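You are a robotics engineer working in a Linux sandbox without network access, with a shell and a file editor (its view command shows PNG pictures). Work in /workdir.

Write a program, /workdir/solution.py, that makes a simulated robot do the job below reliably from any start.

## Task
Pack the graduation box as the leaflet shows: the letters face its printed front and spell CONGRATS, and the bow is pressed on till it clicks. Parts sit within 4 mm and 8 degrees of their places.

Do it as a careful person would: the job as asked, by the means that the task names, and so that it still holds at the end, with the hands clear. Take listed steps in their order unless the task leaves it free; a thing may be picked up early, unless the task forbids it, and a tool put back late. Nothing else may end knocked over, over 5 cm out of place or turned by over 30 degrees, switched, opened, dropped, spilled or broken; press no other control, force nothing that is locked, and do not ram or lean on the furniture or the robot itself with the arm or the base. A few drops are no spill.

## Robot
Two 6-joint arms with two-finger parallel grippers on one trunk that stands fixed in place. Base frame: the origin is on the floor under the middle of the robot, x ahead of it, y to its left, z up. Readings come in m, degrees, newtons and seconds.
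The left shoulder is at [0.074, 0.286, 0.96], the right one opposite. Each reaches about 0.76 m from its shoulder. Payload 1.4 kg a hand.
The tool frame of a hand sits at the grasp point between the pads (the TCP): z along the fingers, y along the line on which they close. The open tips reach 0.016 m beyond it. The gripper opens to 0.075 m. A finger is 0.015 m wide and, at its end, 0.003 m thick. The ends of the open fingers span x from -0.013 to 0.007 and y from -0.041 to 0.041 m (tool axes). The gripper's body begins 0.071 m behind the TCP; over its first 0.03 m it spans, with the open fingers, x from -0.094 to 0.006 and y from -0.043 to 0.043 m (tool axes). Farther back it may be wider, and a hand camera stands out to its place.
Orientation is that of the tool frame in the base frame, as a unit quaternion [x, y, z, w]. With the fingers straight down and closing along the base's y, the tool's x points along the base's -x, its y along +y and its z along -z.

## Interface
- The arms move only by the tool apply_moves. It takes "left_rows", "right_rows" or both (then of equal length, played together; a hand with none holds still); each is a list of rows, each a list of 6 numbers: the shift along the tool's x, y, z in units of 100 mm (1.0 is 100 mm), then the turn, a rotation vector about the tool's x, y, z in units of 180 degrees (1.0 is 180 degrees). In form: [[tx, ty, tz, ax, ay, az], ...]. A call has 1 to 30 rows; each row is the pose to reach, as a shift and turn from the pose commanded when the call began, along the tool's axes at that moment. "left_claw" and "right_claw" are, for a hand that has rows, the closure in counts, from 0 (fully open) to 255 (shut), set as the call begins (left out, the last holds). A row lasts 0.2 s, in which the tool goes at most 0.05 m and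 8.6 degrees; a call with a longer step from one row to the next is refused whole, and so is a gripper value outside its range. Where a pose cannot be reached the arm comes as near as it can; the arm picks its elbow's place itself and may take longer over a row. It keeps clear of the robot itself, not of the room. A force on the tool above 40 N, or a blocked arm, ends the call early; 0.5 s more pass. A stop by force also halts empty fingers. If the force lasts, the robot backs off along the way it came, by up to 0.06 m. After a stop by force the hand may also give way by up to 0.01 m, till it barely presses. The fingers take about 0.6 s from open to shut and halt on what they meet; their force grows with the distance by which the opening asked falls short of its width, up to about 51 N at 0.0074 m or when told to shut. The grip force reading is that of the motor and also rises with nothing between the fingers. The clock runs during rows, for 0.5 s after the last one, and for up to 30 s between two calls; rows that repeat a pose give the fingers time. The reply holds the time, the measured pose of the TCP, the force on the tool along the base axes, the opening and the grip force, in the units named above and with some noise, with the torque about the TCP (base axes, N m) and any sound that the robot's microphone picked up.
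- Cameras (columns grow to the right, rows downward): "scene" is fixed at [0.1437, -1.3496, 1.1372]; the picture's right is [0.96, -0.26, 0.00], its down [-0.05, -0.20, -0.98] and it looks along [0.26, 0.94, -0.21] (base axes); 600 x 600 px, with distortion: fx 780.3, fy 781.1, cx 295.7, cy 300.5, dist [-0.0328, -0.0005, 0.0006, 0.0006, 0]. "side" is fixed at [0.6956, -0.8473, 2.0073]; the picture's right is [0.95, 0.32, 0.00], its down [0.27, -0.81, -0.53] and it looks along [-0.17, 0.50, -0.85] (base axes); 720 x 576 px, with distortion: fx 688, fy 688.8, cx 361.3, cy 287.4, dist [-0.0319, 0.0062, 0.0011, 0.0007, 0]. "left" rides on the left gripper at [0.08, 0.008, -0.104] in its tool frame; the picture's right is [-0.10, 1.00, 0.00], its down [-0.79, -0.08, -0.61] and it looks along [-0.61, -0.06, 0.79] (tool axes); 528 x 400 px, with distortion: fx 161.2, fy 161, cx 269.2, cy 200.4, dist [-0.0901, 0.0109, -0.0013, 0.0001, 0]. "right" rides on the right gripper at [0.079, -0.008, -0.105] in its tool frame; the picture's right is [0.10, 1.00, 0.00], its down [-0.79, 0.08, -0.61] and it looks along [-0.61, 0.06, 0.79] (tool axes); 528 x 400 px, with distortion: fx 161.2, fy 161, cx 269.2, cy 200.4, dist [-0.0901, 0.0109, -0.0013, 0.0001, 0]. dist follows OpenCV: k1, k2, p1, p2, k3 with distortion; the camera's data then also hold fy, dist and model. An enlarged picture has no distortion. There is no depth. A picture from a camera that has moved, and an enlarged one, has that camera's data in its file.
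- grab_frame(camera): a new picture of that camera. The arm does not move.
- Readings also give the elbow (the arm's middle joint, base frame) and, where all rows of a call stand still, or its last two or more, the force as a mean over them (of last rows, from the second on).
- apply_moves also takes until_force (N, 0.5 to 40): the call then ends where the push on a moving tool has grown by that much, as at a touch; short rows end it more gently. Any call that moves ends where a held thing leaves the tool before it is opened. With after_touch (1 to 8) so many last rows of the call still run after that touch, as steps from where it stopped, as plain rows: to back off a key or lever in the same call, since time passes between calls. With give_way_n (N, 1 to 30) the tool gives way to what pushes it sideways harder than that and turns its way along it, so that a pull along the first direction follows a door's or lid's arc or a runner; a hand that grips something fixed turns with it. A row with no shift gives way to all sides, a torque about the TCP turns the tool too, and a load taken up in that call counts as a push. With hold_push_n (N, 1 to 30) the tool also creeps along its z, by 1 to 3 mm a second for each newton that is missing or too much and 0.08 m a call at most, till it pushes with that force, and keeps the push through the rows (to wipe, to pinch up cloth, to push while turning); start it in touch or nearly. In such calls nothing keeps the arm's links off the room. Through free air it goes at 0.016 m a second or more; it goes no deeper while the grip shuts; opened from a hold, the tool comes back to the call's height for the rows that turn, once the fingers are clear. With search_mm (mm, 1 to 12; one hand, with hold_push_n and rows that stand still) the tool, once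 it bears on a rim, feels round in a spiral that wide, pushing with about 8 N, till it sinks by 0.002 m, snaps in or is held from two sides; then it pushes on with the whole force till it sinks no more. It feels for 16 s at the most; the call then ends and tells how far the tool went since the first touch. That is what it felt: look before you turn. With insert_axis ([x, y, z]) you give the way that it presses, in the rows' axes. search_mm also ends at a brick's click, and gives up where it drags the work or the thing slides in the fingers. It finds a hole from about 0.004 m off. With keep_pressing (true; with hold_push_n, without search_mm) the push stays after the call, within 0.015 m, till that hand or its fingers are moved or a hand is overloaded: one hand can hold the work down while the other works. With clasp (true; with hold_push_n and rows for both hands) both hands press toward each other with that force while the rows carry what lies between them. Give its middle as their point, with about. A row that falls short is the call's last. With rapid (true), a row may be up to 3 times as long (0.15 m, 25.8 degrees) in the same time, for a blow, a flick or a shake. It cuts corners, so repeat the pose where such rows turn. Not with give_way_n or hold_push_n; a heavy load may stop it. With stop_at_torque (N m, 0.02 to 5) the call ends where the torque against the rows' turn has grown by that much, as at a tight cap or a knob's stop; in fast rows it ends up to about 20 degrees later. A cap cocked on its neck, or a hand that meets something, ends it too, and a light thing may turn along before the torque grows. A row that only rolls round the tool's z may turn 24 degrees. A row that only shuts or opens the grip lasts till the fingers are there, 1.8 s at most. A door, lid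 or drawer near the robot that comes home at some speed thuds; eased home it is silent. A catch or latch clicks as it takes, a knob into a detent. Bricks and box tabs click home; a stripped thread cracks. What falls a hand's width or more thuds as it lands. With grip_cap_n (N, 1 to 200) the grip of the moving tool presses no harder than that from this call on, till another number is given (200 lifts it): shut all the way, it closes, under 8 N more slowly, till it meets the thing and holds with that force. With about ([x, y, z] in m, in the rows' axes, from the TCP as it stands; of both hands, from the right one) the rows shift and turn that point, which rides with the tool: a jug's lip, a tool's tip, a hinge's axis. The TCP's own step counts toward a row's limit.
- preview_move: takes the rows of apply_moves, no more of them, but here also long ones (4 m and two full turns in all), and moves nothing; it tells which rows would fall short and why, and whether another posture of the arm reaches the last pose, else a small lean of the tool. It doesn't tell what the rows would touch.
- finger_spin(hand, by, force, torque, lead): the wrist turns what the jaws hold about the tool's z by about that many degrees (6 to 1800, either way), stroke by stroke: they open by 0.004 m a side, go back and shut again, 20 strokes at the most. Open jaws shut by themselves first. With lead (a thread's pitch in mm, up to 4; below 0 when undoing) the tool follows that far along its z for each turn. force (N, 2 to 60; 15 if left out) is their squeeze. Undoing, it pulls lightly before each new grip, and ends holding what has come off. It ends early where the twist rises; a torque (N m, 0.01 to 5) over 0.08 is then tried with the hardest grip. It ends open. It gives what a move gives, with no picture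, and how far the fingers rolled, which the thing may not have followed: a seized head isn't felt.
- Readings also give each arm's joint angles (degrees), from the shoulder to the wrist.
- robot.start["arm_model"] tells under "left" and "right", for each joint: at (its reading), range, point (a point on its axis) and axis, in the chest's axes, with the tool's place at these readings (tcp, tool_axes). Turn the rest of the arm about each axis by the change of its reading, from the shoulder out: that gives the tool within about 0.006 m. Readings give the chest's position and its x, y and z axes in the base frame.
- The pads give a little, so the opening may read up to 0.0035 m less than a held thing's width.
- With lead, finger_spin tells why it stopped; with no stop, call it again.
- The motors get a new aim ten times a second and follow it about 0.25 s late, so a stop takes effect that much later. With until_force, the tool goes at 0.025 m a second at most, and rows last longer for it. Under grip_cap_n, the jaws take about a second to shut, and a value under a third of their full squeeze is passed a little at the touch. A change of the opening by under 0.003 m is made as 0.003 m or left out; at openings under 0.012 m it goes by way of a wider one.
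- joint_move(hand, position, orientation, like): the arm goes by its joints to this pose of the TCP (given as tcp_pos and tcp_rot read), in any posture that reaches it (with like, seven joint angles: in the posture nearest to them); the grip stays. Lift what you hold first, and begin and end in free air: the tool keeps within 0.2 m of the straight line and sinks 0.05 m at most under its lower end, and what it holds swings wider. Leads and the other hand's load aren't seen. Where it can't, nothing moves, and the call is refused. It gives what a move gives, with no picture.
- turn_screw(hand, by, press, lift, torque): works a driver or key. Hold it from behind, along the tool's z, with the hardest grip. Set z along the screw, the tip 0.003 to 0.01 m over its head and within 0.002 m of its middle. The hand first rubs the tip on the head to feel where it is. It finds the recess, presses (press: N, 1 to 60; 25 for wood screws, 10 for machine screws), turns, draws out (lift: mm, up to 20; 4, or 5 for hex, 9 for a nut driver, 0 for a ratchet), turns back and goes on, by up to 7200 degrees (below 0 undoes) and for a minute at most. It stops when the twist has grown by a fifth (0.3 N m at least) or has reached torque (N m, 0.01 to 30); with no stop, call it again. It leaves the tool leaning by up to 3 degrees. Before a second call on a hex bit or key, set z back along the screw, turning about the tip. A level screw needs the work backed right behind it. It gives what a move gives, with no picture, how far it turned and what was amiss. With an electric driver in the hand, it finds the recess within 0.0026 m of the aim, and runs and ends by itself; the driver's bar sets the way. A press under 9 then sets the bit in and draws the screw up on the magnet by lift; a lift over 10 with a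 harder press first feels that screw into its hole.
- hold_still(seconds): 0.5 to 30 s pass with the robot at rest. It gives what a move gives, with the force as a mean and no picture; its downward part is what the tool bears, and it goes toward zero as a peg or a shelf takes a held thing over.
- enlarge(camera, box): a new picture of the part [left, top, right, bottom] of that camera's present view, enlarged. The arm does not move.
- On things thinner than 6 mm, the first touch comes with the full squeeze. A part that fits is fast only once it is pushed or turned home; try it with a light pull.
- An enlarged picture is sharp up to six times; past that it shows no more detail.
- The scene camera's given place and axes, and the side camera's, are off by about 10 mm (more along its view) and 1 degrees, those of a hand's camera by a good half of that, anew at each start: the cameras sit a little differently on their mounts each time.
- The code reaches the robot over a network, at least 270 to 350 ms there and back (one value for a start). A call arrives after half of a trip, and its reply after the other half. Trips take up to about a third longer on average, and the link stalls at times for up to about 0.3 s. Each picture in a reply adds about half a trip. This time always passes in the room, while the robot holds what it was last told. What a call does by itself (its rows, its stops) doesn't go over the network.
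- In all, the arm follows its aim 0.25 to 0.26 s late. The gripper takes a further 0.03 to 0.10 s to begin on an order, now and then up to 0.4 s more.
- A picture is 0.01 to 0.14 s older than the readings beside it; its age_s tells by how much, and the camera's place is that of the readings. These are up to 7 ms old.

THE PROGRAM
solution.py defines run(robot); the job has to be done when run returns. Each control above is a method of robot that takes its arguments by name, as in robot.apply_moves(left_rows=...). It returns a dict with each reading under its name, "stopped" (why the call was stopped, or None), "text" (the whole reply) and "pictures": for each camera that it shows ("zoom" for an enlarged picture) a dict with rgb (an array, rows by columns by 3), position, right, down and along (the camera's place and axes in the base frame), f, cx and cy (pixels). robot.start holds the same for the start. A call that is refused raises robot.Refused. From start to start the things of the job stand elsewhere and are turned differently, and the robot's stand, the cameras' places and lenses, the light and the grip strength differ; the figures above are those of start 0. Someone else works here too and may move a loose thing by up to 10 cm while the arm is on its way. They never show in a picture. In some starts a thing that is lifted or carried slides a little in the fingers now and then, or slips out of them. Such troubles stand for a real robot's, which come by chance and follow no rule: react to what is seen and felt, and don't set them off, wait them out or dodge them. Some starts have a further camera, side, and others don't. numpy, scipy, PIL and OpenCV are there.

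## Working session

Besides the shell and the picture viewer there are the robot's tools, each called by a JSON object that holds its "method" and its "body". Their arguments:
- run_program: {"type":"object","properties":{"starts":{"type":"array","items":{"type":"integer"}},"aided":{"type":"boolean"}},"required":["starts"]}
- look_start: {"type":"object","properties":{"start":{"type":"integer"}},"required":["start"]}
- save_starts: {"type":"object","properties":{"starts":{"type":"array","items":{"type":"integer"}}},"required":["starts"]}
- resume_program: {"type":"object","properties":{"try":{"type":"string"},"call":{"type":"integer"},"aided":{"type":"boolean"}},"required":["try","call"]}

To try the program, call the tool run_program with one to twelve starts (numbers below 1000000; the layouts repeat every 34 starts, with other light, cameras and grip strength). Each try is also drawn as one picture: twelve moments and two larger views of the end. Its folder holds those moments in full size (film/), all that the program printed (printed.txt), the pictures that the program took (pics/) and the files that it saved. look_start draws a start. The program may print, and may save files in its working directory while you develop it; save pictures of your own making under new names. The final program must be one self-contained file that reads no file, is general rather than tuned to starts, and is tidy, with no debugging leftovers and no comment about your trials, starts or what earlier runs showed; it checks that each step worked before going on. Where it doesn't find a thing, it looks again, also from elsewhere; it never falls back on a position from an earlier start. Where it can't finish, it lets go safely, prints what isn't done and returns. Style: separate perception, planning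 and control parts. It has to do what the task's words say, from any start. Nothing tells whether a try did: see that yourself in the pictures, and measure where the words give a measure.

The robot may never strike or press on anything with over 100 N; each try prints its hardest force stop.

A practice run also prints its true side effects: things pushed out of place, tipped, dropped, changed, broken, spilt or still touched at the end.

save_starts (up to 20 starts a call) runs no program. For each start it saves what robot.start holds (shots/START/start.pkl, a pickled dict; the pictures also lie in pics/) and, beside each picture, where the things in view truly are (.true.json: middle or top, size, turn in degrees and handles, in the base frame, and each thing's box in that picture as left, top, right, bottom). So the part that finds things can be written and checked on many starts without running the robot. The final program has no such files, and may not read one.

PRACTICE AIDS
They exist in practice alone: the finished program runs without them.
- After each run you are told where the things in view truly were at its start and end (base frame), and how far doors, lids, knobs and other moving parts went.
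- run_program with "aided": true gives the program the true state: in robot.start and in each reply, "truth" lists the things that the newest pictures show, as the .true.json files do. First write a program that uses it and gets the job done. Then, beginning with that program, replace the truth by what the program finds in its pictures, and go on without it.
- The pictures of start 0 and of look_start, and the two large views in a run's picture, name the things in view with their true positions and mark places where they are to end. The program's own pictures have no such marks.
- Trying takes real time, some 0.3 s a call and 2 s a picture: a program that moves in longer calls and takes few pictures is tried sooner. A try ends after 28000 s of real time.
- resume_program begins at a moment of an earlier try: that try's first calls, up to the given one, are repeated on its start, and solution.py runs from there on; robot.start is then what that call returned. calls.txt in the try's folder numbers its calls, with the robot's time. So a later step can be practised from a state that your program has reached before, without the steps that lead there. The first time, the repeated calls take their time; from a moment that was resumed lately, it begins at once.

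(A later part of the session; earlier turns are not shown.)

```bash
cd /workdir && cat src/65_hand.py
```

```text
class Hand:
    """Takes things and puts them down with one arm, guided by its camera."""

    def __init__(self, arm, eye, planner):
        self.arm, self.eye, self.planner, self.scene = arm, eye, planner, planner.scene
        self.load = self.hold = self.usual_hold = self.least_gap = None

    def moved(self, stopped=None):
        thing = self.load
        if thing:
            thing.pose = self.arm.pose @ self.hold
            if self.arm.gap < self.least_gap:
                self.lose_load()
        if stopped:
            raise Stopped(stopped)

    def lose_load(self):
        thing, self.load, self.arm.weight = self.load, None, 0.0
        thing.pose, thing.level = upright(*origin(thing.pose)[:2], self.scene.table, heading(thing.pose)), self.scene.table
        raise Lost(thing)

    def recover(self):
        """Gets clear after a stop and makes sure of the load."""
        self.rise(0.015)
        if self.load:
            self.check_hold()

    def glide(self, poses, stride=0.03, **options):
        if self.load:
            self.load.trail += list(origin(poses @ self.hold))
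        self.moved(self.arm.glide(poses, stride, **options))

    def straight(self, pose, stride=0.008, **options):
        self.glide(blend(self.arm.pose, pose), stride, **options)

    def rise(self, height=HOVER):
        self.straight(shift(z=height) @ self.arm.pose, 0.01)

    def go_above(self, pose, **options):
        """Goes up and across to a place over the pose."""
        up, across = route(self.scene, self.arm.model, self.arm.pose, pose, self.arm.gap, self.load)
        if up[-1, 2, 3] > up[0, 2, 3] + 5 * MM:
            self.glide(up, 0.02)
        self.arm.anchor()
        self.glide(across, **options)

    def park(self):
        self.go_above(radial_pose(self.arm.model, *PARKING))

    def look_at(self, *things, margin=0.015):
        corners = np.concatenate([carry(thing.pose, thing.shape.corners) for thing in things])
        return self.eye.look_at(corners + margin * unit_length(corners - corners.mean(0)))

    def locate(self, thing, reach, view=None, **limits):
        view = view or self.look_at(thing, margin=0.01 + reach)
        fit = self.scene.measure(thing, [view], reach, **limits)
        note("locate", thing, [view], fit)
        if fit.points < 30:
            return
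        is_grazing = view.pose[2, 3] < thing.middle[2] + 0.08
        if fit.trust < thing.shape.least_support * (0.55 if is_grazing else 1) or apart(fit.pose, thing.pose) > 2 * reach:
            raise Lost(thing)
        if fit.support > thing.shape.usable_support:
            self.scene.accept(thing, fit)

    def look_over(self, spot, distance):
        self.go_above(overview_pose(self.arm.model, spot, distance), **self.arm.jaws(FULL_GAP))

    def look_round(self, spot):
        """Views of the spot's surroundings from two sides."""
        views, across = [], turn(Z, self.arm.model.azimuth(spot))[:3, 1]
        for side in (1, -1):
            self.look_over(spot + 0.08 * side * across, 0.3)
            views.append(self.eye.look_at(spot + circle(0.13, 0.02)))
        return views

    def guesses(self, thing, spot):
        if thing.shape.patch:
            return self.scene.small_guesses(thing, self.look_round(spot))
        self.look_over(spot, 0.32)
        return self.scene.guesses(thing, self.eye.look_at(spot + circle(0.12 + thing.shape.radius, 0)))

    def search(self, thing):
        """Looks for a lost thing from one spot after another."""
        for spot in search_spots(thing):
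            for pose in self.guesses(thing, np.r_[spot, self.scene.table]):
                if self.scene.confirm(thing, pose, self.look_at(replace(thing, pose=pose), margin=0.025)):
                    return
        raise Trouble(f"the {thing.name} was not found again")

    def track(self, thing, target, reach):
        """Looks at the thing. Returns the hand's target, moved as the thing turned out to have moved."""
        before = thing.pose
        self.locate(thing, reach)
        is_round = thing.shape.symmetry > 2 and not thing.is_askew
        return (shift(*origin(thing.pose) - origin(before)) if is_round else thing.pose @ inverse(before)) @ target

    def reach_for(self, thing, target, gap):
        """Comes down to a target at the thing, looking at the thing on the way. Returns the target as last seen."""
        self.go_above(shift(z=HOVER) @ target, **self.arm.jaws(gap))
        target = self.track(thing, target, 14 * MM)
        for _ in range(3):
            self.straight(shift(z=HOVER) @ target, 0.015)
            target = self.track(thing, target, 8 * MM)
            self.straight(shift(z=0.4 * HOVER) @ target)
            self.straight(target)
            note("down", thing, target, self.arm)
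            self.arm.rest()
            target = self.track(thing, target, 6 * MM)
            if length(carry(self.arm.pose, PAD) - carry(target, PAD)) < 6.5 * MM:
                return target
            self.arm.aim_off()
        raise Stopped(f"the hand did not get to the {thing.name}")

    def pinch(self, thing):
        """Shuts the fingers on a delicate thing, a little further each time, till they just press on it."""
        grip = thing.shape.grip
        for squash in grip.squash + np.arange(0, 6, 0.6):
            self.arm.grip(grip.force, grip.width * thing.shape.unit - squash * MM)
            if self.arm.feels_load():
                return
            self.arm.open_to(opening(thing))
        self.rise()
        raise Lost(thing)

    def take(self, thing, grasp):
        arm = self.arm
        target = self.reach_for(thing, thing.pose @ grasp, opening(thing))
        if thing.shape.grip.squash:
            self.pinch(thing)
        else:
            arm.grip(thing.shape.grip.force)
        note("gripped", thing, target, arm)
        centring = shift(y=-carry(inverse(arm.pose) @ target, PAD)[1])
        self.load, self.hold = thing, centring @ inverse(arm.pose) @ thing.pose
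        self.usual_hold, thing.trail = self.hold, []
        self.least_gap = max(0.3 * arm.gap, min(0.2 * thing.shape.grip.width, 2) * MM)
        self.moved()
        thing.base, arm.weight = None, thing.shape.grip.weight

    def check_hold(self):
        thing = self.load
        view = self.look_at(thing, margin=0.02)
        thing.pose = view.hand @ self.usual_hold
        fit, has_slid = self.scene.measure_held(thing, view)
        note("hold", thing, [view], fit)
        if thing.shape.grip.squash and fit.support < thing.shape.sure_support - 0.15 and not self.arm.feels_load():
            self.lose_load()
        if fit.support > 0.8 * thing.shape.least_support:
            self.hold, thing.trail = inverse(view.hand) @ fit.pose, []
            if has_slid:
                self.usual_hold = self.hold
        self.moved()
        return view

    def misses(self, goal):
        """How far the load's foot is from where it should be; for a snug one, all round its rim."""
        rim = self.load.shape.footprint * self.load.shape.snug
        return carry(self.load.pose, rim) - carry(goal, rim)

    def locate_seat(self, seat, reach, view=None):
        """Looks at the seat's base. A cake is too small to show how far away it is, so the box tells that."""
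        if isinstance(seat.base.shape, Cake):
            if not view:
                self.locate(seat.base.bottom, reach)
            self.locate(seat.base, 5 * MM, view, rise=0.3 * MM)
        elif seat.base.shape and not view:
            self.locate(seat.base, reach)

    def line_up(self, seat, bias):
        """Brings the load just above its seat. Returns its attitude there, or None if the arm cannot give it one."""
        thing, attitude, over = self.load, None, shift(*bias, seat.depth + 6 * MM)
        for attempt, allowance in enumerate([0, 1, 1, 1.2, 1.4, 1.8]):
            if attempt < 2:
                attitude, cost = self.planner.attitude(self.arm.side, thing, self.hold, seat.pose)
                if not np.isfinite(cost):
                    return None
            target = over @ seat.pose @ attitude @ inverse(self.hold)
            if attempt == 0:
                self.go_above(shift(z=0.02) @ target)
            else:
                if attempt > 1:
                    self.arm.aim_off()
                    self.straight(shift(z=0.02) @ target)
                self.straight(target)
                note("hover", thing, target, self.arm)
                self.arm.rest()
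            self.check_hold()
            self.locate_seat(seat, 6 * MM if attempt else 14 * MM)
            miss = self.misses(over @ seat.pose @ attitude)
            note("miss", thing, miss, None)
            if length(miss[:, :2]).max() < allowance * (thing.shape.tolerance if seat.base.shape else 10 * MM):
                return attitude
        return None

    def lower(self, seat, attitude, height, bias=(0, 0)):
        """Lowers the load to that height over its seat. Returns how far its foot is off, if it did not get there."""
        self.straight(shift(*bias, height) @ seat.pose @ attitude @ inverse(self.hold), free=False)
        note("seated", self.load, shift(z=height) @ seat.pose @ attitude @ inverse(self.hold), self.arm)
        self.arm.rest()
        self.locate_seat(seat, 6 * MM, self.check_hold())
        goal = shift(z=height) @ seat.pose @ attitude
        miss = self.misses(goal)
        note("miss", self.load, miss, None)
        is_in = miss[:, 2].max() < 0.5 * (seat.depth - height) and length(miss[0, :2]) < 3.5 * self.load.shape.tolerance
        return None if is_in and lean(inverse(goal) @ self.load.pose) < 12 * DEG else miss[0, :2]

    def put(self, seat):
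        """Sets the load into its seat. Returns whether it went in."""
        thing, bias = self.load, np.zeros(2)
        for _ in range(4):
            attitude = self.line_up(seat, bias)
            if attitude is None:
                break
            miss = self.lower(seat, attitude, 0.55 * seat.depth, bias) if isinstance(seat.base.shape, Cake) else None
            miss = self.lower(seat, attitude, 0) if miss is None else miss
            if miss is None:
                self.release(carry(seat.base.pose, seat.point)[2], seat.base if seat.base.shape else None)
                if thing.base and not seat.holds(thing):
                    self.locate(thing.base, 8 * MM)
                    self.locate(thing, 7 * MM)
                return True
            bias = -0.6 * thing.shape.tolerance * unit_length(miss)
            self.rise(0.02)
        return False

    def release(self, level, base=None):
        thing = self.load
        if self.arm.weight:
            self.arm.bear(0)
        self.arm.open_to(letting_go(thing))
        self.load, thing.level, thing.base, thing.is_askew = None, level, base, has_fallen(thing.pose)
        if not thing.is_askew:
            thing.pose = upright(*origin(thing.pose)[:2], level, heading(thing.pose))
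        self.rise()
        self.locate(thing, 7 * MM)

    def press(self, thing, target):
        """Presses on the thing with shut fingers, harder and harder till it clicks."""
        self.reach_for(thing, target, 0)
        for force in PRESSING_FORCES:
            self.moved(self.arm.bear(-force, 3))
            if self.arm.clicked:
                break
        self.moved(self.arm.bear(0, 3))
        self.rise()
        self.locate(thing, 7 * MM)

    def drag(self, thing, grasp, step):
        base = thing.base
        self.take(thing, grasp)
        self.glide(slide(thing.pose, thing.pose @ step, 12) @ inverse(self.hold), 0.01, free=False)
        self.arm.rest()
        self.release(thing.level, base)

    def tow(self, thing, path, end):
        self.glide(self.reach_for(thing, path[0], 0) @ inverse(path[0]) @ path, 0.008, free=False)
        thing.pose = end
        self.straight(shift(*0.01 * unit_length(origin(path[0]) - origin(path[-1]))) @ self.arm.pose)
        self.rise()
        self.search(thing)
```

```bash
cd /workdir && cat src/50_planning.py src/55_moves.py
```

```text
# ======================================================================================
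# Planning
# ======================================================================================

def viewing_poses(model, target, table, count):
    """Poses that look at the target from as different joint angles as possible, in a short tour."""
    distance, tilt, swing, roll = lattice([0.24, 0.3, 0.36], np.arange(0, 50, 10) * DEG,
                                          np.arange(-45, 46, 15) * DEG, np.array([-25, 0, 25]) * DEG).T
    poses = tool_pose(np.zeros(3), model.azimuth(target) + swing, tilt) @ turn(Z, roll)
    aim = origin(model.camera_in_hand) + distance[:, None] * [-0.17, 0, 0.985]
    poses[:, :3, 3] = target - np.einsum("nij,nj->ni", poses[:, :3, :3], aim)
    cameras = origin(poses @ model.camera_in_hand)
    good = (model.margin(poses) > 3 * DEG) & (origin(poses)[:, 2] > table + 0.15) & (cameras[:, 2] > table + 0.18)
    good &= (origin(poses)[:, 0] < target[0] + 0.02) & (length(origin(poses)[:, :2] - model.base[:2]) > 0.27)
    poses = poses[good & (model.joints(poses, 2)[:, 2] > 32 * DEG)]
    joints = model.joints(poses) * [2, 1, 1, 1, 1, 0.5]
    chosen = [np.argmin(length(joints - joints.mean(0)))]
    while len(chosen) < count:
        chosen.append(np.argmax(length(joints[:, None] - joints[chosen]).min(1)))
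    tour = [chosen.pop(0)]
    while chosen:
        tour.append(chosen.pop(np.argmin(length(joints[chosen] - joints[tour[-1]]))))
    return poses[tour]


def radial_pose(model, outward, radius, height, tilt):
    """A pose in the arm's own plane; the angle counts from straight ahead towards the arm's side."""
    azimuth = -model.sign * outward * DEG
    point = model.base + [radius * np.cos(azimuth), radius * np.sin(azimuth), height]
    return tool_pose(point, azimuth, tilt * DEG)


PARKING = (35, 0.3, 0.03, 5)
FIRST_LOOKS = [(0.0, 0.0), (0.06, 0.0), (0.0, 0.12), (0.0, -0.12), (-0.08, 0.0)]
SEARCH = np.array([(0.0, 0.1), (0.0, -0.1), (-0.1, 0.0), (0.09, 0.0)])
SURVEY = {"left": [(-0.08, -0.03), (-0.12, 0.2), (0.1, 0.16), (0.1, 0.42), (-0.12, 0.46)],
          "right": [(0.06, -0.02), (-0.12, -0.12), (0.12, -0.36), (-0.1, -0.42), (-0.18, -0.28)]}


def search_spots(thing):
    """Where to look for a lost thing: where it should be, along the way that it was carried, and round both ends."""
    way, spots = [point[:2] for point in [origin(thing.pose)] + thing.trail], []
    for spot in way + [end + offset for end in way[:2] for offset in SEARCH]:
        if all(length(spot - other) > 0.08 for other in spots):
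            spots.append(spot)
    return spots


def overview_pose(model, target, distance=0.38):
    """The pose from which the target is seen best: steeply, clear of the fingers, from about that far."""
    radius, height, tilt = lattice(np.arange(0.26, 0.56, 0.02), np.arange(0.17, 0.38, 0.02), np.arange(-10, 41, 4) * DEG).T
    azimuth = model.azimuth(target)
    points = np.c_[model.base[:2] + radius[:, None] * [np.cos(azimuth), np.sin(azimuth)], target[2] + height]
    poses = tool_pose(points, azimuth, tilt)
    cameras = poses @ model.camera_in_hand
    rays, seen = target - origin(cameras), carry(inverse(cameras), target)
    cost = (length(rays[:, :2]) / rays[:, 2]) ** 2 + 4 * (length(rays) / distance - 1) ** 2
    cost += 6 * (np.arctan2(seen[:, 1], seen[:, 2]) + 28 * DEG) ** 2
    allowed = (model.margin(poses) > 0) & (length(points[:, :2] - model.base[:2]) < max(0.3, length(target[:2] - model.base[:2]) - 0.05))
    return poses[np.argmin(np.where(allowed, cost, np.inf))]


# ======================================================================================
# Planning: grasps, moves and paths
# ======================================================================================

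HOVER = 0.04
PRESSING_FORCES = range(4, 32, 3)
TILTS = np.r_[np.arange(4, 53, 4), 54, 56, 58, 62, 66] * DEG
ALL_TILTS = np.arange(-40, 57, 4) * DEG


def twists(shape):
    return turn(Z, np.arange(shape.symmetry) * 2 * np.pi / shape.symmetry)


def opening(thing):
    grip = thing.shape.grip
    return min(FULL_GAP, grip.width * thing.shape.unit + grip.slack * MM * (1.3 if has_fallen(thing.pose) else 2))


def letting_go(thing):
    grip = thing.shape.grip
    return min(FULL_GAP, grip.width * thing.shape.unit + 2 * (grip.slack - 3) * MM)


def upright_grasps(shape):
    grip = shape.grip
    x, y, azimuth, cost = np.repeat(grip.spots, len(TILTS), 0).T
    hands = tool_pose(np.c_[x, y, 0 * x] * shape.unit, azimuth, np.resize(TILTS, len(x))) @ shift(*-PAD)
    hands[:, 2, 3] += np.maximum((grip.height - grip.deeper) * shape.unit, grip.floor * shape.unit - carry(hands, TIP)[:, 2])
    return hands, cost


def lying_grasps(shape, pose):
    """Grasps at every tilt round each line along which the jaws can shut, with the fingertips not below the part."""
    axes = shape.jaw_axes @ pose[:3, :3].T
    x, y, z = np.repeat(axes[np.abs(axes[:, 2]) < 0.65], len(ALL_TILTS), 0).T
    hands = upright(*carry(pose, [0, 0, shape.grip.height * shape.unit]), np.arctan2(-x, y)) @ turn(X, np.arcsin(z))
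    hands = hands @ turn(Y, np.pi - np.resize(ALL_TILTS, len(x))) @ shift(*-PAD)
    tips = carry(hands, lattice(FINGER[0, 1:3], np.array([-0.5, 0.5]) * shape.grip.width * shape.unit, FINGER[0, :1]))
    hands[:, 2, 3] += np.maximum(carry(pose, shape.corners)[:, 2].min() - tips[..., 2].min(1), 0)
    return inverse(pose) @ hands, (z / 0.25) ** 2


def grasps(shape, pose):
    """How a part can be taken from that pose: the hand in its frame, for each of its turns and each style, and their costs."""
    hands, cost = lying_grasps(shape, pose) if has_fallen(pose) else upright_grasps(shape)
    clear = Thing("part", shape, np.eye(4)).distance(carry(hands, CAMERA)) > CAMERA_RADIUS + 4 * MM
    return twists(shape)[:, None] @ hands[clear], cost[clear]


def awkwardness(model, hands):
    """How badly the arm stands at these poses; infinite out of reach."""
    joints = model.joints(hands, 2)
    margin = np.minimum(joints - JOINT_LOW, JOINT_HIGH - joints).min(-1)
    radial = model.azimuth(origin(hands))
    swing = np.abs(wrap(np.arctan2(-hands[..., 0, 1], hands[..., 1, 1]) - radial))
    cost = ((np.pi - lean(hands)) / (40 * DEG)) ** 2 + (swing / (60 * DEG)) ** 2 + 2 * ramp(margin, 8 * DEG, 0) ** 2
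    cost += 5 * ramp(joints[..., 2], 80 * DEG, JOINT_LOW[2]) ** 2 + 3 * ramp(model.sign * radial, 55 * DEG, 85 * DEG)
    return np.where((margin > 0) & (swing < 100 * DEG) & (np.abs(radial) < 85 * DEG), cost, np.inf)


def crowding(hands, gap, obstacles, table):
    """How close the hand comes to things at these poses; infinite where it would touch them."""
    centres, radii = hand_balls(gap)
    points = carry(hands, centres)
    near = [thing for thing in obstacles if length(origin(hands) - thing.middle).min(initial=1) < thing.shape.radius + 0.2]
    gaps = np.array([(distance - radii).min(-1) for distance in [points[..., 2] - table] + [thing.distance(points) for thing in near]])
    return np.where(gaps.min(0) > MM, np.sum(4 * ramp(gaps, 10 * MM, 0) ** 3, 0), np.inf)


@dataclass
class Seat:
    """A part's place: a point of its base, how deep it goes in there, and the thing that it lines up with."""

    base: Thing
    point: np.ndarray
    depth: float
    guide: Thing
    attitude: np.ndarray

    @classmethod
    def on_table(cls, pose, attitude):
        spot = Thing("table", None, pose)
        return cls(spot, np.zeros(3), 0.01, spot, attitude)

    @property
    def pose(self):
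        return upright(*carry(self.base.pose, self.point), heading(self.guide.pose)) @ self.attitude

    def holds(self, thing):
        miss = inverse(self.pose) @ thing.pose
        turned = thing.shape.symmetry <= 2 and abs(wrap(heading(miss), np.pi)) > 6 * DEG or lean(miss) > 2.5 * DEG
        return length(origin(miss)[:2]) < 4.5 * MM + thing.shape.wobble * thing.shape.pivot * MM and abs(miss[2, 3]) < 4 * MM and not turned


@dataclass
class Move:
    """The arm that is to move a thing, the pose of its hand in the thing's frame, and where it goes."""

    side: str
    grasp: np.ndarray
    cost: float
    seat: Seat = None


class Planner:
    def __init__(self, scene, models):
        self.scene, self.models = scene, models

    def hand_costs(self, side, hands, gap, thing):
        model, cost = self.models[side], np.full(hands.shape[:-2], np.inf)
        within = (hands[..., 2, 2] < -0.3) & (np.abs(hands[..., 2, 1]) < 0.66)
        cost[within] = awkwardness(model, hands[within]) + 0.2 * awkwardness(model, shift(z=0.6 * HOVER) @ hands[within])
        within = np.isfinite(cost)
        cost[within] += crowding(hands[within], gap, self.scene.others(thing), self.scene.table)
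        return cost

    def costs(self, thing, hands, gap):
        return np.array([self.hand_costs(side, hands, gap, thing) for side in self.models])

    def taking(self, thing, pose):
        """For each arm, each turn and each style of grasp, the cost of taking the thing from that pose."""
        shape, (hands, cost) = thing.shape, grasps(thing.shape, pose)
        hands = hands[:1] if has_fallen(pose) else hands
        return cost + self.costs(thing, pose @ hands, opening(thing)) + np.resize(shape.grip.turn_costs, (len(hands), 1))

    def putting(self, thing, goal, source):
        """For each arm and each style of grasp at the source, the cost of putting the thing at the goal."""
        hands, cost = grasps(thing.shape, source)
        tilts = np.pi - lean(goal @ hands)
        cost = cost + (12 * ramp(tilts, 36 * DEG, 56 * DEG) if thing.shape.snug else 3 * ramp(tilts, 54 * DEG, 66 * DEG))
        return np.min(cost + self.costs(thing, goal @ hands, letting_go(thing)), 1, keepdims=True)

    def cheapest(self, thing, costs):
        arm, twist, style = np.unravel_index(np.argmin(costs), costs.shape)
        return Move(list(self.models)[arm], grasps(thing.shape, thing.pose)[0][twist, style], costs.min())

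    def transfer(self, thing, seat):
        return replace(self.cheapest(thing, self.taking(thing, thing.pose) + self.putting(thing, seat.pose, thing.pose)), seat=seat)

    def drag(self, thing, goal):
        """A move along the table that keeps one grasp all the way."""
        return self.cheapest(thing, np.mean([self.taking(thing, pose) for pose in slide(thing.pose, goal, 4)], 0))

    def attitude(self, side, thing, hold, goal):
        """How to turn and tip a thing at its goal, as it lies in the hand, so that the arm stands well, and the cost of that."""
        axis = np.r_[inverse(hold)[:2, 1], 0]
        shares = np.linspace(-1, 1, 5)
        turns = twists(thing.shape)[:, None] @ screw(np.outer(shares * thing.shape.most_lean, np.r_[0, 0, 0, axis]))
        cost = self.hand_costs(side, goal @ turns @ inverse(hold), letting_go(thing), thing) + 3 * np.abs(shares)
        return turns[np.unravel_index(np.argmin(cost), cost.shape)], cost.min()

    def refuges(self, side, thing, hold):
        """Seats that a thing can be put into as it lies in the hand: the handiest two of each kind."""
        attitudes = [turn(X, 25 * DEG), turn(X, 90 * DEG)] * bool(thing.shape.patch) + [thing.pose]
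        for seats in [self.stands(thing)] + [self.tipped_seats(thing, attitude) for attitude in attitudes]:
            costs = [self.attitude(side, thing, hold, seat.pose)[1] for seat in seats]
            yield from (seats[index] for index in np.argsort(costs)[:2] if np.isfinite(costs[index]))

    def pressing(self, thing):
        """The arm that is to press on top of the thing with shut fingers, and the pose of its hand."""
        top, choices = carry(thing.pose, [0, 0, thing.shape.height]), []
        for side, model in self.models.items():
            hands = tool_pose(top, model.azimuth(top), TILTS) @ shift(*-TIP)
            choices += zip(self.hand_costs(side, hands, 0, thing), itertools.repeat(side), hands)
        return min(choices, key=lambda choice: choice[0])[1:]

    def room(self, shape, poses, obstacles):
        """At each pose, the least distance from the part's footprint to the table's edge and to the obstacles."""
        rims = carry(poses, shape.footprint)
        edge = depth_in(self.scene.outline, rims[..., :2])
        return np.min([edge] + [thing.beside(rims) for thing in obstacles], 0).min(-1)

    def free_places(self, thing, reserved):
        """Places to set the thing down, those first that are handy for an arm and near to it."""
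        yaws = [0] if thing.shape.symmetry > 2 else np.arange(0, 180, 30) * DEG
        x, y, yaw = lattice(np.arange(0.25, 0.7, 0.03), np.arange(-0.66, 0.67, 0.03), yaws).T
        poses = upright(x, y, self.scene.table, yaw)
        room = self.room(thing.shape, poses, self.scene.others(thing) + list(reserved))
        handy = np.min([np.abs(length(np.c_[x, y] - model.base[:2]) - 0.38) for model in self.models.values()], 0)
        order = np.argsort(handy + 0.3 * apart(poses, thing.pose) - 2 * np.minimum(room, 0.05))
        return poses[order[room[order] > 0.02]]

    def table_seats(self, thing, reserved=()):
        return [Seat.on_table(place, np.eye(4)) for place in self.free_places(thing, reserved)[:24]]

    def tipped_seats(self, thing, attitude):
        """Seats on the table in which the thing is tipped as in that pose, facing all ways."""
        corners = carry(attitude, thing.shape.corners)
        attitude = shift(*-corners.mean(0)[:2], -corners[:, 2].min()) @ attitude
        return [Seat.on_table(place, turn(Z, yaw) @ attitude)
                for place in self.free_places(thing, ())[:48:6] for yaw in np.arange(0, 360, 30) * DEG]

    def stands(self, thing):
        """Seats in which the thing can wait upright. A round thing rights itself when it is set down tipped."""
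        if not isinstance(thing.shape, Pick):
            return self.tipped_seats(thing, turn(X, 25 * DEG)) if has_fallen(thing.pose) else self.table_seats(thing)
        unit, taken = thing.shape.unit, [pick.base for pick in self.scene.picks]
        return [Seat(cake, np.array([0, 0, Cake.HOLE_FLOOR * unit]), Cake.HOLE_DEPTH * unit, self.scene.box, turn(Z, yaw))
                for cake in self.scene.cakes if cake not in taken for yaw in np.arange(0, 180, 30) * DEG]

    def stopover(self, thing, seats, goals=()):
        """The move to the best of the seats on the way to any of the goals; its cost is that of both moves."""
        def left_in(seat):
            return seat.pose if has_fallen(seat.pose) else thing.shape.levelled(seat.pose)

        taking, best = self.taking(thing, thing.pose), Move(None, None, np.inf)
        if not seats or not np.isfinite(taking).any():
            return best
        onward = np.min([self.putting(thing, goal.pose, left_in(seats[0])) for goal in goals], 0) if goals else 0
        for seat in seats:
            cost = np.min(self.taking(thing, left_in(seat)) + onward)
            if cost + taking.min() < best.cost:
                move = self.cheapest(thing, cost + taking + self.putting(thing, seat.pose, thing.pose))
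                best = replace(move, seat=seat) if move.cost < best.cost else best
        return best

    def next_move(self, thing, seat):
        """The move straight to the seat or, where that is awkward, one to a place from which it is easier."""
        fallen, move = has_fallen(thing.pose), self.transfer(thing, seat)
        if fallen and not isinstance(thing.shape, Pick):
            move.cost = np.inf
        if move.cost > 10:
            other = self.stopover(thing, self.stands(thing), [seat])
            move = other if other.cost + 2 < move.cost else move
        for attitude in (turn(X, 90 * DEG), thing.pose):
            if fallen and move.cost > 10:
                other = self.stopover(thing, self.tipped_seats(thing, attitude), self.stands(thing))
                move = other if other.cost + 6 < move.cost else move
        return move

    def tow(self, insert, goal):
        """How to draw the insert nearer with shut fingers in a hole: the arm, the hand's path and where it ends."""
        side = min(self.models, key=lambda side: length(self.models[side].base - insert.middle))
        model, putting, best = self.models[side], self.putting(insert, goal, insert.pose), (np.inf, None, None)
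        holes = carry(insert.pose, np.c_[SLOTS, np.full(len(SLOTS), 3)] * insert.shape.unit)
        swings, tilts = np.meshgrid(np.array([-20, 0, 20]) * DEG, TILTS, indexing="ij")
        for hole, slant in itertools.product(holes[np.argsort(length(holes - model.base))[:4]], np.arange(-60, 61, 20) * DEG):
            way = -turn(Z, model.azimuth(hole) + slant)[:3, 0]
            tips = hole + np.arange(0, 0.17, 0.02)[:, None] * way
            hands = tool_pose(tips[:, None, None], model.azimuth(tips)[:, None, None] + swings, tilts) @ shift(*-TIP)
            costs = self.hand_costs(side, hands, 0, insert)
            for count, pose in enumerate(trail(insert.pose, tips + 0.022 * way, 0.012), 2):
                worst = costs[:count].min(2).max(0)
                if not np.isfinite(worst.min()) or self.room(insert.shape, pose, self.scene.others(insert)) < 0:
                    break
                taking = self.taking(insert, pose)
                cost = 0.5 * worst.min() + min(taking.min(), 15) + min(np.min(taking + putting), 12)
                cost += 20 * max(length(origin(pose) - model.base), 0.6)
                if cost < best[0]:
                    chosen = np.argmin(worst)
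                    best = cost, hands[np.arange(count), chosen, costs[:count, chosen].argmin(1)], pose
        if best[1] is None:
            raise Trouble("the insert is out of reach")
        return side, *best[1:]

    def swept(self, thing, goal):
        return [Thing(thing.name, thing.shape, pose) for pose in slide(thing.pose, goal, 7)]

    def in_the_way(self, thing, goal):
        swept = self.swept(thing, goal)
        return [other for other in self.scene.cakes + [self.scene.bow]
                if min(part.beside(other.middle) for part in swept) < other.shape.radius + 0.02]

    def packing_cost(self, poses):
        """How awkward the corner slots are to fill, with the box at each of these poses."""
        scene, cost = self.scene, 0
        for side, shape, height in (("left", scene.cakes[0].shape, 4), ("right", scene.picks[0].shape, 20)):
            hands = grasps(shape, np.eye(4))[0][::max(1, shape.symmetry // 8)].reshape(-1, 4, 4)
            for x, y in (SLOTS[0], SLOTS[3], SLOTS[4], SLOTS[7]):
                slots = poses @ shift(x * shape.unit, y * shape.unit, height * shape.unit)
                cost = cost + np.minimum(awkwardness(self.models[side], slots[:, None] @ hands).min(1), 12)
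        return cost

    def packing_places(self):
        """Places for the box, the best first: handy for both arms, with little to clear away."""
        scene, box = self.scene, self.scene.box
        x, y, yaw = lattice(np.arange(-0.2, 0.01, 0.02), np.arange(-0.09, 0.1, 0.03), np.arange(-20, 31, 10) * DEG).T
        poses = upright(*(origin(box.pose) + np.c_[x, y, 0 * x]).T, heading(box.pose) + yaw)
        fixed = [scene.rack, scene.insert, scene.lid]
        room = np.min([self.room(box.shape, pose, fixed) for pose in slide(box.pose, poses, 5)[1:]], 0)
        poses = np.r_[[box.pose], poses[room > 0.02]]
        cost = self.packing_cost(poses) + 4 * (np.arange(len(poses)) > 0)
        cost += [1.0 * len(self.in_the_way(box, pose)) for pose in poses]
        return poses[np.argsort(cost)], np.sort(cost)


def slide(first, last, count):
    """Poses from one upright pose to another."""
    share = np.linspace(0, 1, count).reshape((-1,) + (1,) * (np.ndim(last) - 2))
    points = origin(first) + share[..., None] * (origin(last) - origin(first))
    return upright(*np.moveaxis(points, -1, 0), heading(first) + share * wrap(heading(last) - heading(first)))


def trail(pose, hooks, play, gyration=0.085):
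    """The poses of a flat thing that a hook with some play draws along a line of points."""
    point = carry(inverse(pose), hooks[0])
    for hook in hooks[1:] - play * unit_length(hooks[1] - hooks[0]):
        lever = np.cross([0, 0, 1], carry(pose, point) - origin(pose)) / gyration
        step = np.linalg.solve(np.eye(3) + np.outer(lever, lever), hook - carry(pose, point))
        pose = upright(*origin(pose) + step, heading(pose) + lever @ step / gyration)
        yield pose


def blend(first, last, shares=np.linspace(0, 1, 16)):
    """Poses along the straight line from one to the other."""
    poses = first @ screw(shares[:, None] * unscrew(inverse(first) @ last))
    poses[:, :3, 3] = origin(first) + shares[:, None] * (origin(last) - origin(first))
    return poses


def swing(model, first, last, dip):
    """Poses from one to the other that go round the arm's base, drawn in by the dip at half way."""
    time = np.linspace(0, 1, 32)
    shares = time - (dip > 0) * 0.9 * np.sin(2 * np.pi * time) / (2 * np.pi)
    planes = shift(*model.base) @ turn(Z, np.interp(shares, [0, 1], model.azimuth(origin(np.array([first, last])))))
    local = blend(inverse(planes[0]) @ first, inverse(planes[-1]) @ last, shares)
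    local[:, 0, 3] -= np.clip(local[:, 0, 3] - 0.3, 0, dip * np.sin(np.pi * time))
    return planes @ local


def bent(joints, least):
    """Draws the hand towards the shoulder as far as is needed to keep the elbow bent."""
    return joints + np.maximum(least - joints[..., 2:3], 0) * [0, -0.49, 1, -0.51, 0, 0]


def within_reach(model, poses, least_bend):
    return model.forward(bent(model.backward(poses), least_bend))


def route(scene, model, first, last, gap, load=None):
    """The way up and the way across, as low as is safe with that load and high without one."""
    centres, radii = hand_balls(gap)
    if load:
        centres = np.r_[centres, carry(inverse(first) @ load.pose, load.shape.footprint)]
        radii = np.r_[radii, np.full(len(centres) - len(radii), 5 * MM + 0.15 * load.shape.radius)]
    bends = np.clip(model.backward(np.array([first, last]))[:, 2], 30 * DEG, 45 * DEG)
    lowest, ways = max(first[2, 3], last[2, 3], 0 if load else scene.table + 0.135), []
    for height in lowest + np.arange(0, 0.17, 0.015):
        up, down = (within_reach(model, blend(end, shift(z=height - end[2, 3]) @ end), bend) for end, bend in zip((first, last), bends))
        for dip in (0, 0.06, 0.12):
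            across = within_reach(model, swing(model, up[-1], down[-1], dip), np.linspace(*bends, 32)[:, None])
            points = carry(across, centres)
            room = min((thing.distance(points) - radii).min() - thing.shape.berth for thing in scene.others(load))
            if room > 0:
                return up, across
            ways.append((room, up, across))
    return max(ways, key=lambda way: way[0])[1:]
```

```bash
cd /workdir && cat src/45_survey.py src/60_control.py
```

```text
# ======================================================================================
# Perception: what stands where
# ======================================================================================

@dataclass(eq=False)
class Thing:
    name: str
    shape: Shape
    pose: np.ndarray
    base: "Thing" = None
    is_askew: bool = False

    def __post_init__(self):
        self.level, self.trail = self.pose[2, 3], []

    @property
    def middle(self):
        return carry(self.pose, [0, 0, self.shape.height / 2])

    @property
    def bottom(self):
        """The lowest thing of the stack that it belongs to."""
        return self.base.bottom if self.base else self

    def hides(self, camera, points):
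        return self.shape.hides(carry(inverse(self.pose), camera), carry(inverse(self.pose), points))

    def distance(self, points):
        """From each point to the thing; negative inside it and under it."""
        x, y, z = np.moveaxis(carry(inverse(self.pose), points), -1, 0)
        nearest = np.inf
        for middle_x, middle_y, half_x, half_y, rounding, top in self.shape.columns:
            beside = corner_distance(np.abs(x - middle_x) - half_x, np.abs(y - middle_y) - half_y) - rounding
            nearest = np.minimum(nearest, corner_distance(beside, z - top))
        return nearest

    def beside(self, spots):
        """From each spot of the table to the thing's footprint."""
        return self.distance(np.concatenate([spots[..., :2], np.full(spots.shape[:-1] + (1,), -1.0)], -1))


def corner_distance(first, second):
    return np.hypot(np.maximum(first, 0), np.maximum(second, 0)) + np.minimum(np.maximum(first, second), 0)


def best_views(views, point, radius, count):
    """The views that show the point largest and from the steepest angle."""
    def merit(view):
        ray = origin(view.pose) - point
        return view.focal / length(ray) * (max(ray[2], 0) / length(ray)) ** 1.5

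    showing = [view for view in views if view.shows(view.project(point + circle(radius, 0))[0]).all()]
    return sorted(showing, key=merit, reverse=True)[:count]


def narrowing(reach):
    return np.r_[reach, np.geomspace(reach, MM, 6)]


def colours_at(views, points):
    return np.concatenate([np.zeros((0, 3))] + [sample(view.rgb, view.project(points)[0]) for view in views])


def clear_of(things, margin):
    return lambda spots: np.min([thing.beside(spots) for thing in things], 0) > margin


def table_outline(views, table, things):
    """The convex outline of the plain surface round the things."""
    plain = (plan_map(views, "table", table) > 0.7).astype(np.uint8)
    patches = cv2.connectedComponents(cv2.morphologyEx(plain, cv2.MORPH_OPEN, np.ones((9, 9), np.uint8)))[1].ravel()
    spots = lattice(PLAN_X, PLAN_Y)
    spots = spots[(patches > 0) & np.isin(patches, patches[~clear_of(things, 0.02)(spots)])]
    return spots[hull(spots * 1000)]


class Scene:
    """All parts of the kit. The cakes are listed in no order, the picks in the order of their letters."""

    def __init__(self, views, box, scale, chest):
        self.table, self.scale = box[2, 3], scale
        self.things = []
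        self.box = self.add("box", Box(scale), box)
        self.insert = self.find("insert", Insert(scale), views)
        self.rack = self.find("rack", Rack(scale), views)
        self.lid = self.find("lid", Lid(scale), views)
        self.leaflet = self.find_leaflet(views)
        self.outline = table_outline(views, self.table, self.things)
        self.cakes, self.bow = self.find_round_things(views)
        self.picks = self.find_picks(views)
        self.add("stand", Stand(), shift(*chest))
        self.box.shape.plan_colour, self.rack.shape = "not table", BareRack(scale)

    def add(self, *description):
        self.things.append(Thing(*description))
        return self.things[-1]

    def move(self, thing, pose):
        """Notes a new pose of the thing, and of all that stands on it."""
        for other in self.things:
            if other.base is thing:
                other.level += pose[2, 3] - thing.pose[2, 3]
                self.move(other, pose @ inverse(thing.pose) @ other.pose)
        thing.pose = pose

    def others(self, *things):
        return [thing for thing in self.things if thing not in things]

    def blockers(self, thing):
        """What may hide a part of the thing."""
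        return [other for other in self.others(thing) if other.beside(thing.middle) < thing.shape.radius + 0.1]

    def measure(self, thing, views, reach, rise=2.5 * MM):
        """Fits a thing that stands within reach of where it is thought to be."""
        prior, wobble = upright(*origin(thing.pose)[:2], thing.level, heading(thing.pose)), thing.shape.wobble
        if thing.is_askew:
            prior, wobble, rise = thing.pose, 10 * DEG, reach
        guess = thing.pose if has_fallen(thing.pose) else thing.shape.settle(views, thing.pose, reach)
        spread = [reach, reach, rise, wobble, wobble, 10 * DEG]
        return fit_shape(views, thing.shape, guess, spread, narrowing(reach), self.blockers(thing), prior)

    def accept(self, thing, fit):
        self.move(thing, fit.pose if thing.is_askew else thing.shape.levelled(fit.pose))

    def measure_held(self, thing, view):
        """Fits a thing in the fingers, and tells whether it has slid there, as it has if that fits clearly better."""
        def fit(pose, reach):
            found = fit_shape([view], shape, squash @ pose, [reach] * 3 + [reach / 0.04] * 3, narrowing(reach), self.blockers(thing))
            return replace(found, pose=inverse(squash) @ found.pose)

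        def merit(found):
            slip = length(origin(found.pose @ inverse(thing.pose) @ pad) - origin(pad))
            return found.evidence / max(found.points, first.points, 1) - slip / 0.06

        shape, pad = thing.shape, view.hand @ shift(*PAD)
        share = min(1, view.gap / (shape.grip.width * shape.unit)) if shape.is_springy else 1
        squash = pad @ np.diag([1, share, 1, 1]) @ inverse(pad)
        first = fit(thing.pose, 2 * MM)
        if first.support > shape.sure_support:
            return first, False
        slides = lattice([-5, 0, 5], [0, -5, -10], [-10, 10]), lattice([0], [0], [-45, -32, -20, -5, 5, 20, 32, 45])
        x, z, angle = (np.concatenate(slides) * [MM, MM, DEG]).T
        slid = max((fit(pose, 4 * MM) for pose in shift(z=z) @ pad @ shift(x) @ turn(Y, angle) @ inverse(pad) @ thing.pose), key=merit)
        return (slid, True) if merit(slid) > merit(first) + 0.4 * (1 - shape.sure_support) else (first, False)

    def find(self, name, shape, views):
        score, pose = candidates(views, shape, self.table, 1, clear_of(self.things, 0.04))[0]
        if score < shape.least_score:
            raise Trouble(f"the {name} was not found")
        return self.add(name, shape, pose)

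    def landmark(self, thing):
        """The part by which the thing's stack is found best."""
        return self.lid if self.lid.bottom is thing.bottom else thing.bottom

    def move_stack(self, thing, pose):
        self.move(thing.bottom, pose @ inverse(thing.pose) @ thing.bottom.pose)

    def guesses(self, thing, view):
        """Where a lost thing may be."""
        others = [other for other in self.others(thing.bottom) if not other.base and other.pose[2, 3] < self.table + 0.01]
        clear = clear_of(others, -1 if thing.shape.snug else 0.012)
        found = candidates([view], thing.shape, thing.level, 3, lambda spots: clear(spots) & (depth_in(self.outline, spots) > 0))
        return [alike(pose, thing.pose) for score, pose in found if score > 0.2]

    def confirm(self, thing, pose, view):
        """Whether the thing is at about that pose, which is then noted."""
        last, rim = thing.pose, carry(pose, thing.shape.footprint)
        leans = thing.shape.snug and not thing.base and not clear_of(self.others(thing), 0)(rim).all()
        thing.is_askew, thing.level = leans or lean(pose) > 0, pose[2, 3]
        self.move_stack(thing, pose)
        fit = self.measure(thing, [view], 5 * MM if thing.shape.patch else 14 * MM)
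        note("again", thing, [view], fit)
        if fit.points < 30 or fit.trust < thing.shape.least_support:
            self.move_stack(thing, last)
            return False
        if not thing.shape.patch:
            self.move_stack(thing, thing.shape.levelled(fit.pose))
            self.accept(thing, fit)
        return True

    def may_rest(self, thing, points):
        """Whether a small thing may have come to rest at these points."""
        nearest = np.min([other.distance(points) for other in self.others(thing)], 0)
        rests = (nearest > 0) & (np.minimum(nearest, points[..., 2] - self.table) < thing.shape.height)
        lookalikes = [other for other in self.others(thing) if other.shape.symmetry == thing.shape.symmetry > 2]
        return rests & (depth_in(self.outline, points[..., :2]) > 0) & clear_of(lookalikes + [self.leaflet], 0.012)(points)

    def recognise(self, thing, views, point):
        """The best fit of a small thing that is at about that point, whichever way up."""
        def fit(pose, reaches):
            return fit_shape(views, shape, pose, [0.015] * 3 + [30 * DEG] * 3, reaches, blockers)

        shape = thing.shape
        blockers = [other for other in self.others(thing) if other.beside(point) < 0.04]
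        poses = shift(*point) @ attitudes(shape.spins) @ shift(z=-shape.patch[1] * shape.unit)
        rough = sorted((fit(pose, [8 * MM, 5 * MM, 2.5 * MM]) for pose in poses), key=lambda found: -found.evidence)
        return max((fit(found.pose, np.geomspace(5, 2, 5) * MM) for found in rough[:12]), key=lambda found: found.evidence)

    def at_rest(self, thing, pose):
        """A small thing's pose, put right by what it stands or lies on."""
        shape = thing.shape
        if isinstance(shape, Pick):
            feet = np.r_[origin(self.rack_holes()), [carry(cake.pose, [0, 0, Cake.HOLE_FLOOR * shape.unit]) for cake in self.cakes]]
            standing = upright(*origin(shape.levelled(pose)), np.arctan2(-pose[0, 1], pose[1, 1]))
            foot = min(feet, key=lambda foot: length(foot - origin(standing)))
            if length((foot - origin(standing)) * [1, 1, 1.5]) < 12 * MM:
                return shift(z=foot[2] - standing[2, 3]) @ standing
        elif lean(pose) < 10 * DEG:
            pose = shape.levelled(pose)
        height = carry(pose, shape.corners)[:, 2].min() - self.table
        return shift(z=-height) @ pose if height < 6 * MM and self.box.beside(origin(pose)) > 0 else pose

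    def small_guesses(self, thing, views):
        """Where and how a lost small thing may lie."""
        radius, height = np.array(thing.shape.patch) * thing.shape.unit
        points = patches(views, thing.shape.tint, radius, self.table, lambda points: self.may_rest(thing, points))
        fits = sorted((self.recognise(thing, views, point) for point in points), key=lambda fit: -fit.evidence)
        note("seen", thing, views, fits)
        return [self.at_rest(thing, fit.pose) for fit in fits if fit.support > thing.shape.finding_support and fit.points > 40
                and self.may_rest(thing, carry(fit.pose, [0, 0, height]) + [0, 0, 5 * MM])]

    def rack_holes(self):
        return self.rack.pose @ shift(*Rack.HOLES.T * self.rack.shape.unit, Rack.FLOOR * self.rack.shape.unit)

    def find_leaflet(self, views):
        def score(poses):
            return shape.pictures(views, poses) * clear_of(self.things, -0.02)(carry(poses, shape.footprint)).all(-1)

        shape, behind = Leaflet(self.scale), upright(*origin(self.box.pose) + [0.25, 0, 0], -np.pi / 2)
        pose = climb(score, behind, 0.18, 0.015, 18 * DEG, 6 * DEG)
        if score(pose) < shape.least_score:
            raise Trouble("the leaflet was not found")
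        return self.add("leaflet", shape, pose)

    def round_things(self, views, allowed, count):
        """Candidates for cakes and the bow: their score, how plainly icing shows, their colour and their pose."""
        cake, found = Cake(self.scale), []
        for score, pose in candidates(views, cake, self.table, count, allowed):
            best = best_views(views, carry(pose, [0, 0, 0.03]), 0.022, 1)
            if best and score > cake.least_score:
                settled = cake.settle(best, pose)
                icing = cake.icing(best, settled)
                pixels = colours_at(best, carry(settled, cake.spokes(np.pi / 8)))
                crumb = tuple(np.median(pixels[pixels[:, 2] <= np.median(pixels[:, 2])], 0))
                found.append((score, icing, crumb, settled, pose))
        return found

    def find_round_things(self, views):
        clear = clear_of(self.things, 0.012)
        found = self.round_things(views, lambda spots: clear(spots) & (depth_in(self.outline, spots) > 0.01), 30)
        found.sort(key=lambda entry: -entry[1])
        golden = [entry for entry in found if entry[0] > 0.65 and COLOURS["gold"](np.array(entry[2])) > 0.9][-1:]
        iced = [entry for entry in found if golden and entry is not golden[0] and entry[1] > Cake.LEAST_ICING][:len(FLAVOURS)]
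        if len(iced) < len(FLAVOURS):
            raise Trouble("a cake or the bow was not found")
        misses = length(np.array([entry[2] for entry in iced])[:, None] - [CRUMBS[flavour] for flavour in FLAVOURS])
        cakes = [self.add(FLAVOURS[j] + " cake", Cake(self.scale, iced[i][2]), iced[i][3]) for i, j in zip(*linear_sum_assignment(misses))]
        bow, pose = Bow(self.scale, golden[0][2]), golden[0][4]
        return cakes, self.add("bow", bow, bow.settle(best_views(views, carry(pose, [0, 0, 0.03]), 0.022, 1), pose))

    def find_picks(self, views):
        poses, unit = self.rack_holes(), self.rack.shape.unit
        disc = lattice(np.arange(-12, 13, 2), np.arange(-6, 7, 2), Pick.MIDDLE + np.arange(0, 15, 2)) * unit
        colours = []
        for pose in poses:
            pixels = colours_at(best_views(views, carry(pose, disc.mean(0)), 0.008, 2), carry(pose, disc))
            if not len(pixels):
                raise Trouble("a letter pick was not found")
            colours.append(np.median(pixels[vivid(pixels) >= np.percentile(vivid(pixels), 85)], 0))
        order = linear_sum_assignment(wrap(LETTER_HUES[:, None] - hue(np.array(colours))) ** 2)[1]
        return [self.add("pick " + letter, Pick(self.scale, tuple(colours[i]), letter), poses[i], self.rack) for letter, i in zip(LETTERS, order)]


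# ======================================================================================
# Control
# ======================================================================================

class Friction:
    """How far a joint's command has to run ahead of the joint, refined from every free move."""

    def __init__(self):
        self.learned = np.zeros((2, 6))
        self.count = np.zeros((2, 6))

    @staticmethod
    def lag(joints, direction):
        band = np.array([0.3, 0.45 + 0.12 * abs(gravity_load(joints)[0]), 1.1, 1.3, 1.05, 1.05]) * DEG
        return np.array([0, -0.3, -0.3, 0, 0, 0]) * DEG + direction * band

    def lead(self, joints, direction):
        back, forth = self.learned
        return self.lag(joints, direction) + (forth + back) / 2 + direction * (forth - back) / 2

    def learn(self, direction, miss):
        for joint in np.flatnonzero(direction):
            index = (int(direction[joint] > 0), joint)
            self.count[index] += 1
            self.learned[index] += np.clip(miss[joint], -DEG, DEG) * max(1 / (self.count[index] + 1), 0.15)


class Arm:
    """Moves one arm along paths of joint angles and works its gripper."""

    EASING = np.array([0, 0.6, 0.7, 0.6, 0, 0])
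    STIFFNESS = np.array([80, 80, 80, 10, 10, 10])

    def __init__(self, robot, side):
        self.robot, self.side = robot, side
        self.model = Kinematics(side, robot.start["chest position"])
        self.friction, self.sounds = Friction(), ""
        self.note(robot.start)
        self.command, self.weight = self.motors.copy(), 0.0
        self.lag, self.miss, self.trim = np.zeros((3, 6))

    def note(self, reply):
        self.reply = reply
        self.reading = shift(*reply[self.side + "_tcp_pos"])
        self.reading[:3, :3] = Rotation.from_quat(reply[self.side + "_tcp_rot"]).as_matrix()
        self.motors = self.model.backward(self.reading)
        self.gap = reply[self.side + "_finger_gap"]
        self.sounds += str(reply.get("heard") or "")

    @property
    def clicked(self):
        """Whether a click was heard since the last grip."""
        return "snap" in self.sounds or "click" in self.sounds

    @property
    def joints(self):
        return self.motors + self.model.play(self.lag)

    @property
    def pose(self):
        return self.model.hand(self.joints)

    def strides(self, first, second, metres, angle):
        """How many steps of that size lie between two sets of joint angles."""
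        poses = self.model.forward(np.linspace(first, second, 9))
        steps = unscrew(inverse(poses[:-1]) @ poses[1:])
        return 8 * max(length(steps[:, :3]).max() / metres, length(steps[:, 3:]).max() / angle)

    def send(self, commands, **options):
        """Plays joint commands as rows. Returns why the robot stopped early, if it did."""
        rows = [self.command]
        for command in np.clip(commands, JOINT_LOW - 2 * DEG, JOINT_HIGH + 2 * DEG):
            count = int(self.strides(rows[-1], command, 0.046, 8 * DEG)) + 1
            rows += list(np.linspace(rows[-1], command, count + 1)[1:])
        for start in range(1, len(rows), 30):
            chunk = np.array(rows[start:start + 30])
            steps = unscrew(inverse(self.model.forward(self.command)) @ self.model.forward(chunk))
            options[self.side + "_rows"] = (steps / ([0.1] * 3 + [np.pi] * 3)).tolist()
            self.note(self.robot.apply_moves(**options))
            short = next((key for key in self.reply if "out of reach" in key), None)
            if self.reply["stopped"] or short:
                self.lag = self.friction.lag(self.motors, 0)
                self.command, self.weight = self.motors + self.lag, max(self.weight, 0.0)
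                if short:
                    self.anchor()
                return self.reply["stopped"] or short
            self.command = chunk[-1]
        return None

    def anchor(self):
        """States the present command outright: rows are relative, and a stop of either arm resets the commands."""
        self.trim = np.zeros(6)
        pose = self.model.forward(self.command)
        try:
            self.note(self.robot.joint_move(hand=self.side, position=origin(pose).tolist(),
                                            orientation=Rotation.from_matrix(pose[:3, :3]).as_quat().tolist(),
                                            like=np.insert(self.command / DEG, 2, 0).tolist()))
        except self.robot.Refused:
            pass

    def follow(self, path, free=True, **options):
        """Drives the joints through the path, each command leading its joint by the friction."""
        easing = self.EASING * (self.friction.lag(self.joints, 0) - self.lag)
        commands, previous = [], self.joints
        direction, run = np.zeros(6), np.zeros(6)
        for joints in path:
            step = joints - previous
            moving = np.abs(step) > 1e-5
            run = np.where(moving & (np.sign(step) != direction), 0, run) + np.abs(step)
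            direction = np.where(moving, np.sign(step), direction)
            lag = np.where(direction, self.friction.lag(joints, direction), self.lag + easing)
            leading = joints - self.model.play(lag) + self.friction.lead(joints, direction) + self.trim
            if self.weight:
                leading -= self.weight * self.sag(joints)
            commands.append(np.where(direction, leading, self.command + easing))
            previous = joints
        self.lag = lag
        stopped = self.send(commands + commands[-1:], **options)
        if free and not stopped:
            self.miss = path[-1] - self.joints
            self.friction.learn(direction * (run > 1.5 * DEG), self.miss)
        return stopped

    def aim_off(self):
        """Allows for the last free move's miss, till the arm travels on."""
        self.trim = np.clip(self.trim + 0.7 * self.miss, -2 * DEG, 2 * DEG)

    def paced(self, waypoints, stride):
        """Rows from here through the joint angles that start and end gently."""
        waypoints = np.r_[[self.joints], np.clip(bent(np.array(waypoints), JOINT_LOW[2]), JOINT_LOW - 2 * DEG, JOINT_HIGH + 2 * DEG)]
        ends = np.cumsum([0] + [self.strides(a, b, stride, 6 * DEG) for a, b in zip(waypoints, waypoints[1:])])
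        share = np.linspace(0, 1, int(1.4 * ends[-1]) + 3)[1:]
        share -= 0.7 * np.sin(2 * np.pi * share) / (2 * np.pi)
        return np.array([np.interp(share * ends[-1], ends, angles) for angles in waypoints.T]).T

    def travel(self, pose, stride=0.035, **options):
        return self.follow(self.paced([self.model.joints(pose)], stride), **options)

    def glide(self, poses, stride, **options):
        """Follows the poses, of which the first is about the present one."""
        joints = self.model.joints(poses)
        joints += (self.joints - joints[0]) * np.linspace(1, 0, len(joints))[:, None]
        return self.follow(self.paced(joints[1:], stride), **options)

    def rest(self):
        """Takes the lead off the joints, which would otherwise creep on."""
        self.follow([self.joints], free=False)

    def sag(self, joints):
        """How far each joint gives way to one newton of weight at the fingertips."""
        return -self.model.jacobian(joints, TIP)[2] / self.STIFFNESS

    def bear(self, weight, rows=1):
        """Sets the commands against a weight in the hand. A negative one makes it press straight down."""
        last = self.command - (weight - self.weight) * self.sag(self.joints)
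        self.weight = weight
        return self.send(list(np.linspace(self.command, last, rows + 1)[1:]) + [last] * 2)

    def jaws(self, gap):
        return {self.side + "_claw": int(np.clip(round(255 * (1 - gap / FULL_GAP)), 0, 255))}

    def open_to(self, gap):
        self.send([self.command] * 2, **self.jaws(gap))

    def grip(self, force, gap=0.0):
        self.sounds = ""
        self.send([self.command] * 2, grip_cap_n=force, **self.jaws(gap))

    def feels_load(self):
        """Whether the fingers press on something; a light touch shows only in the mean of several readings."""
        return np.mean([self.robot.hold_still(seconds=0.5)[self.side + "_gripper_force"] for _ in range(4)]) > 0.3
```

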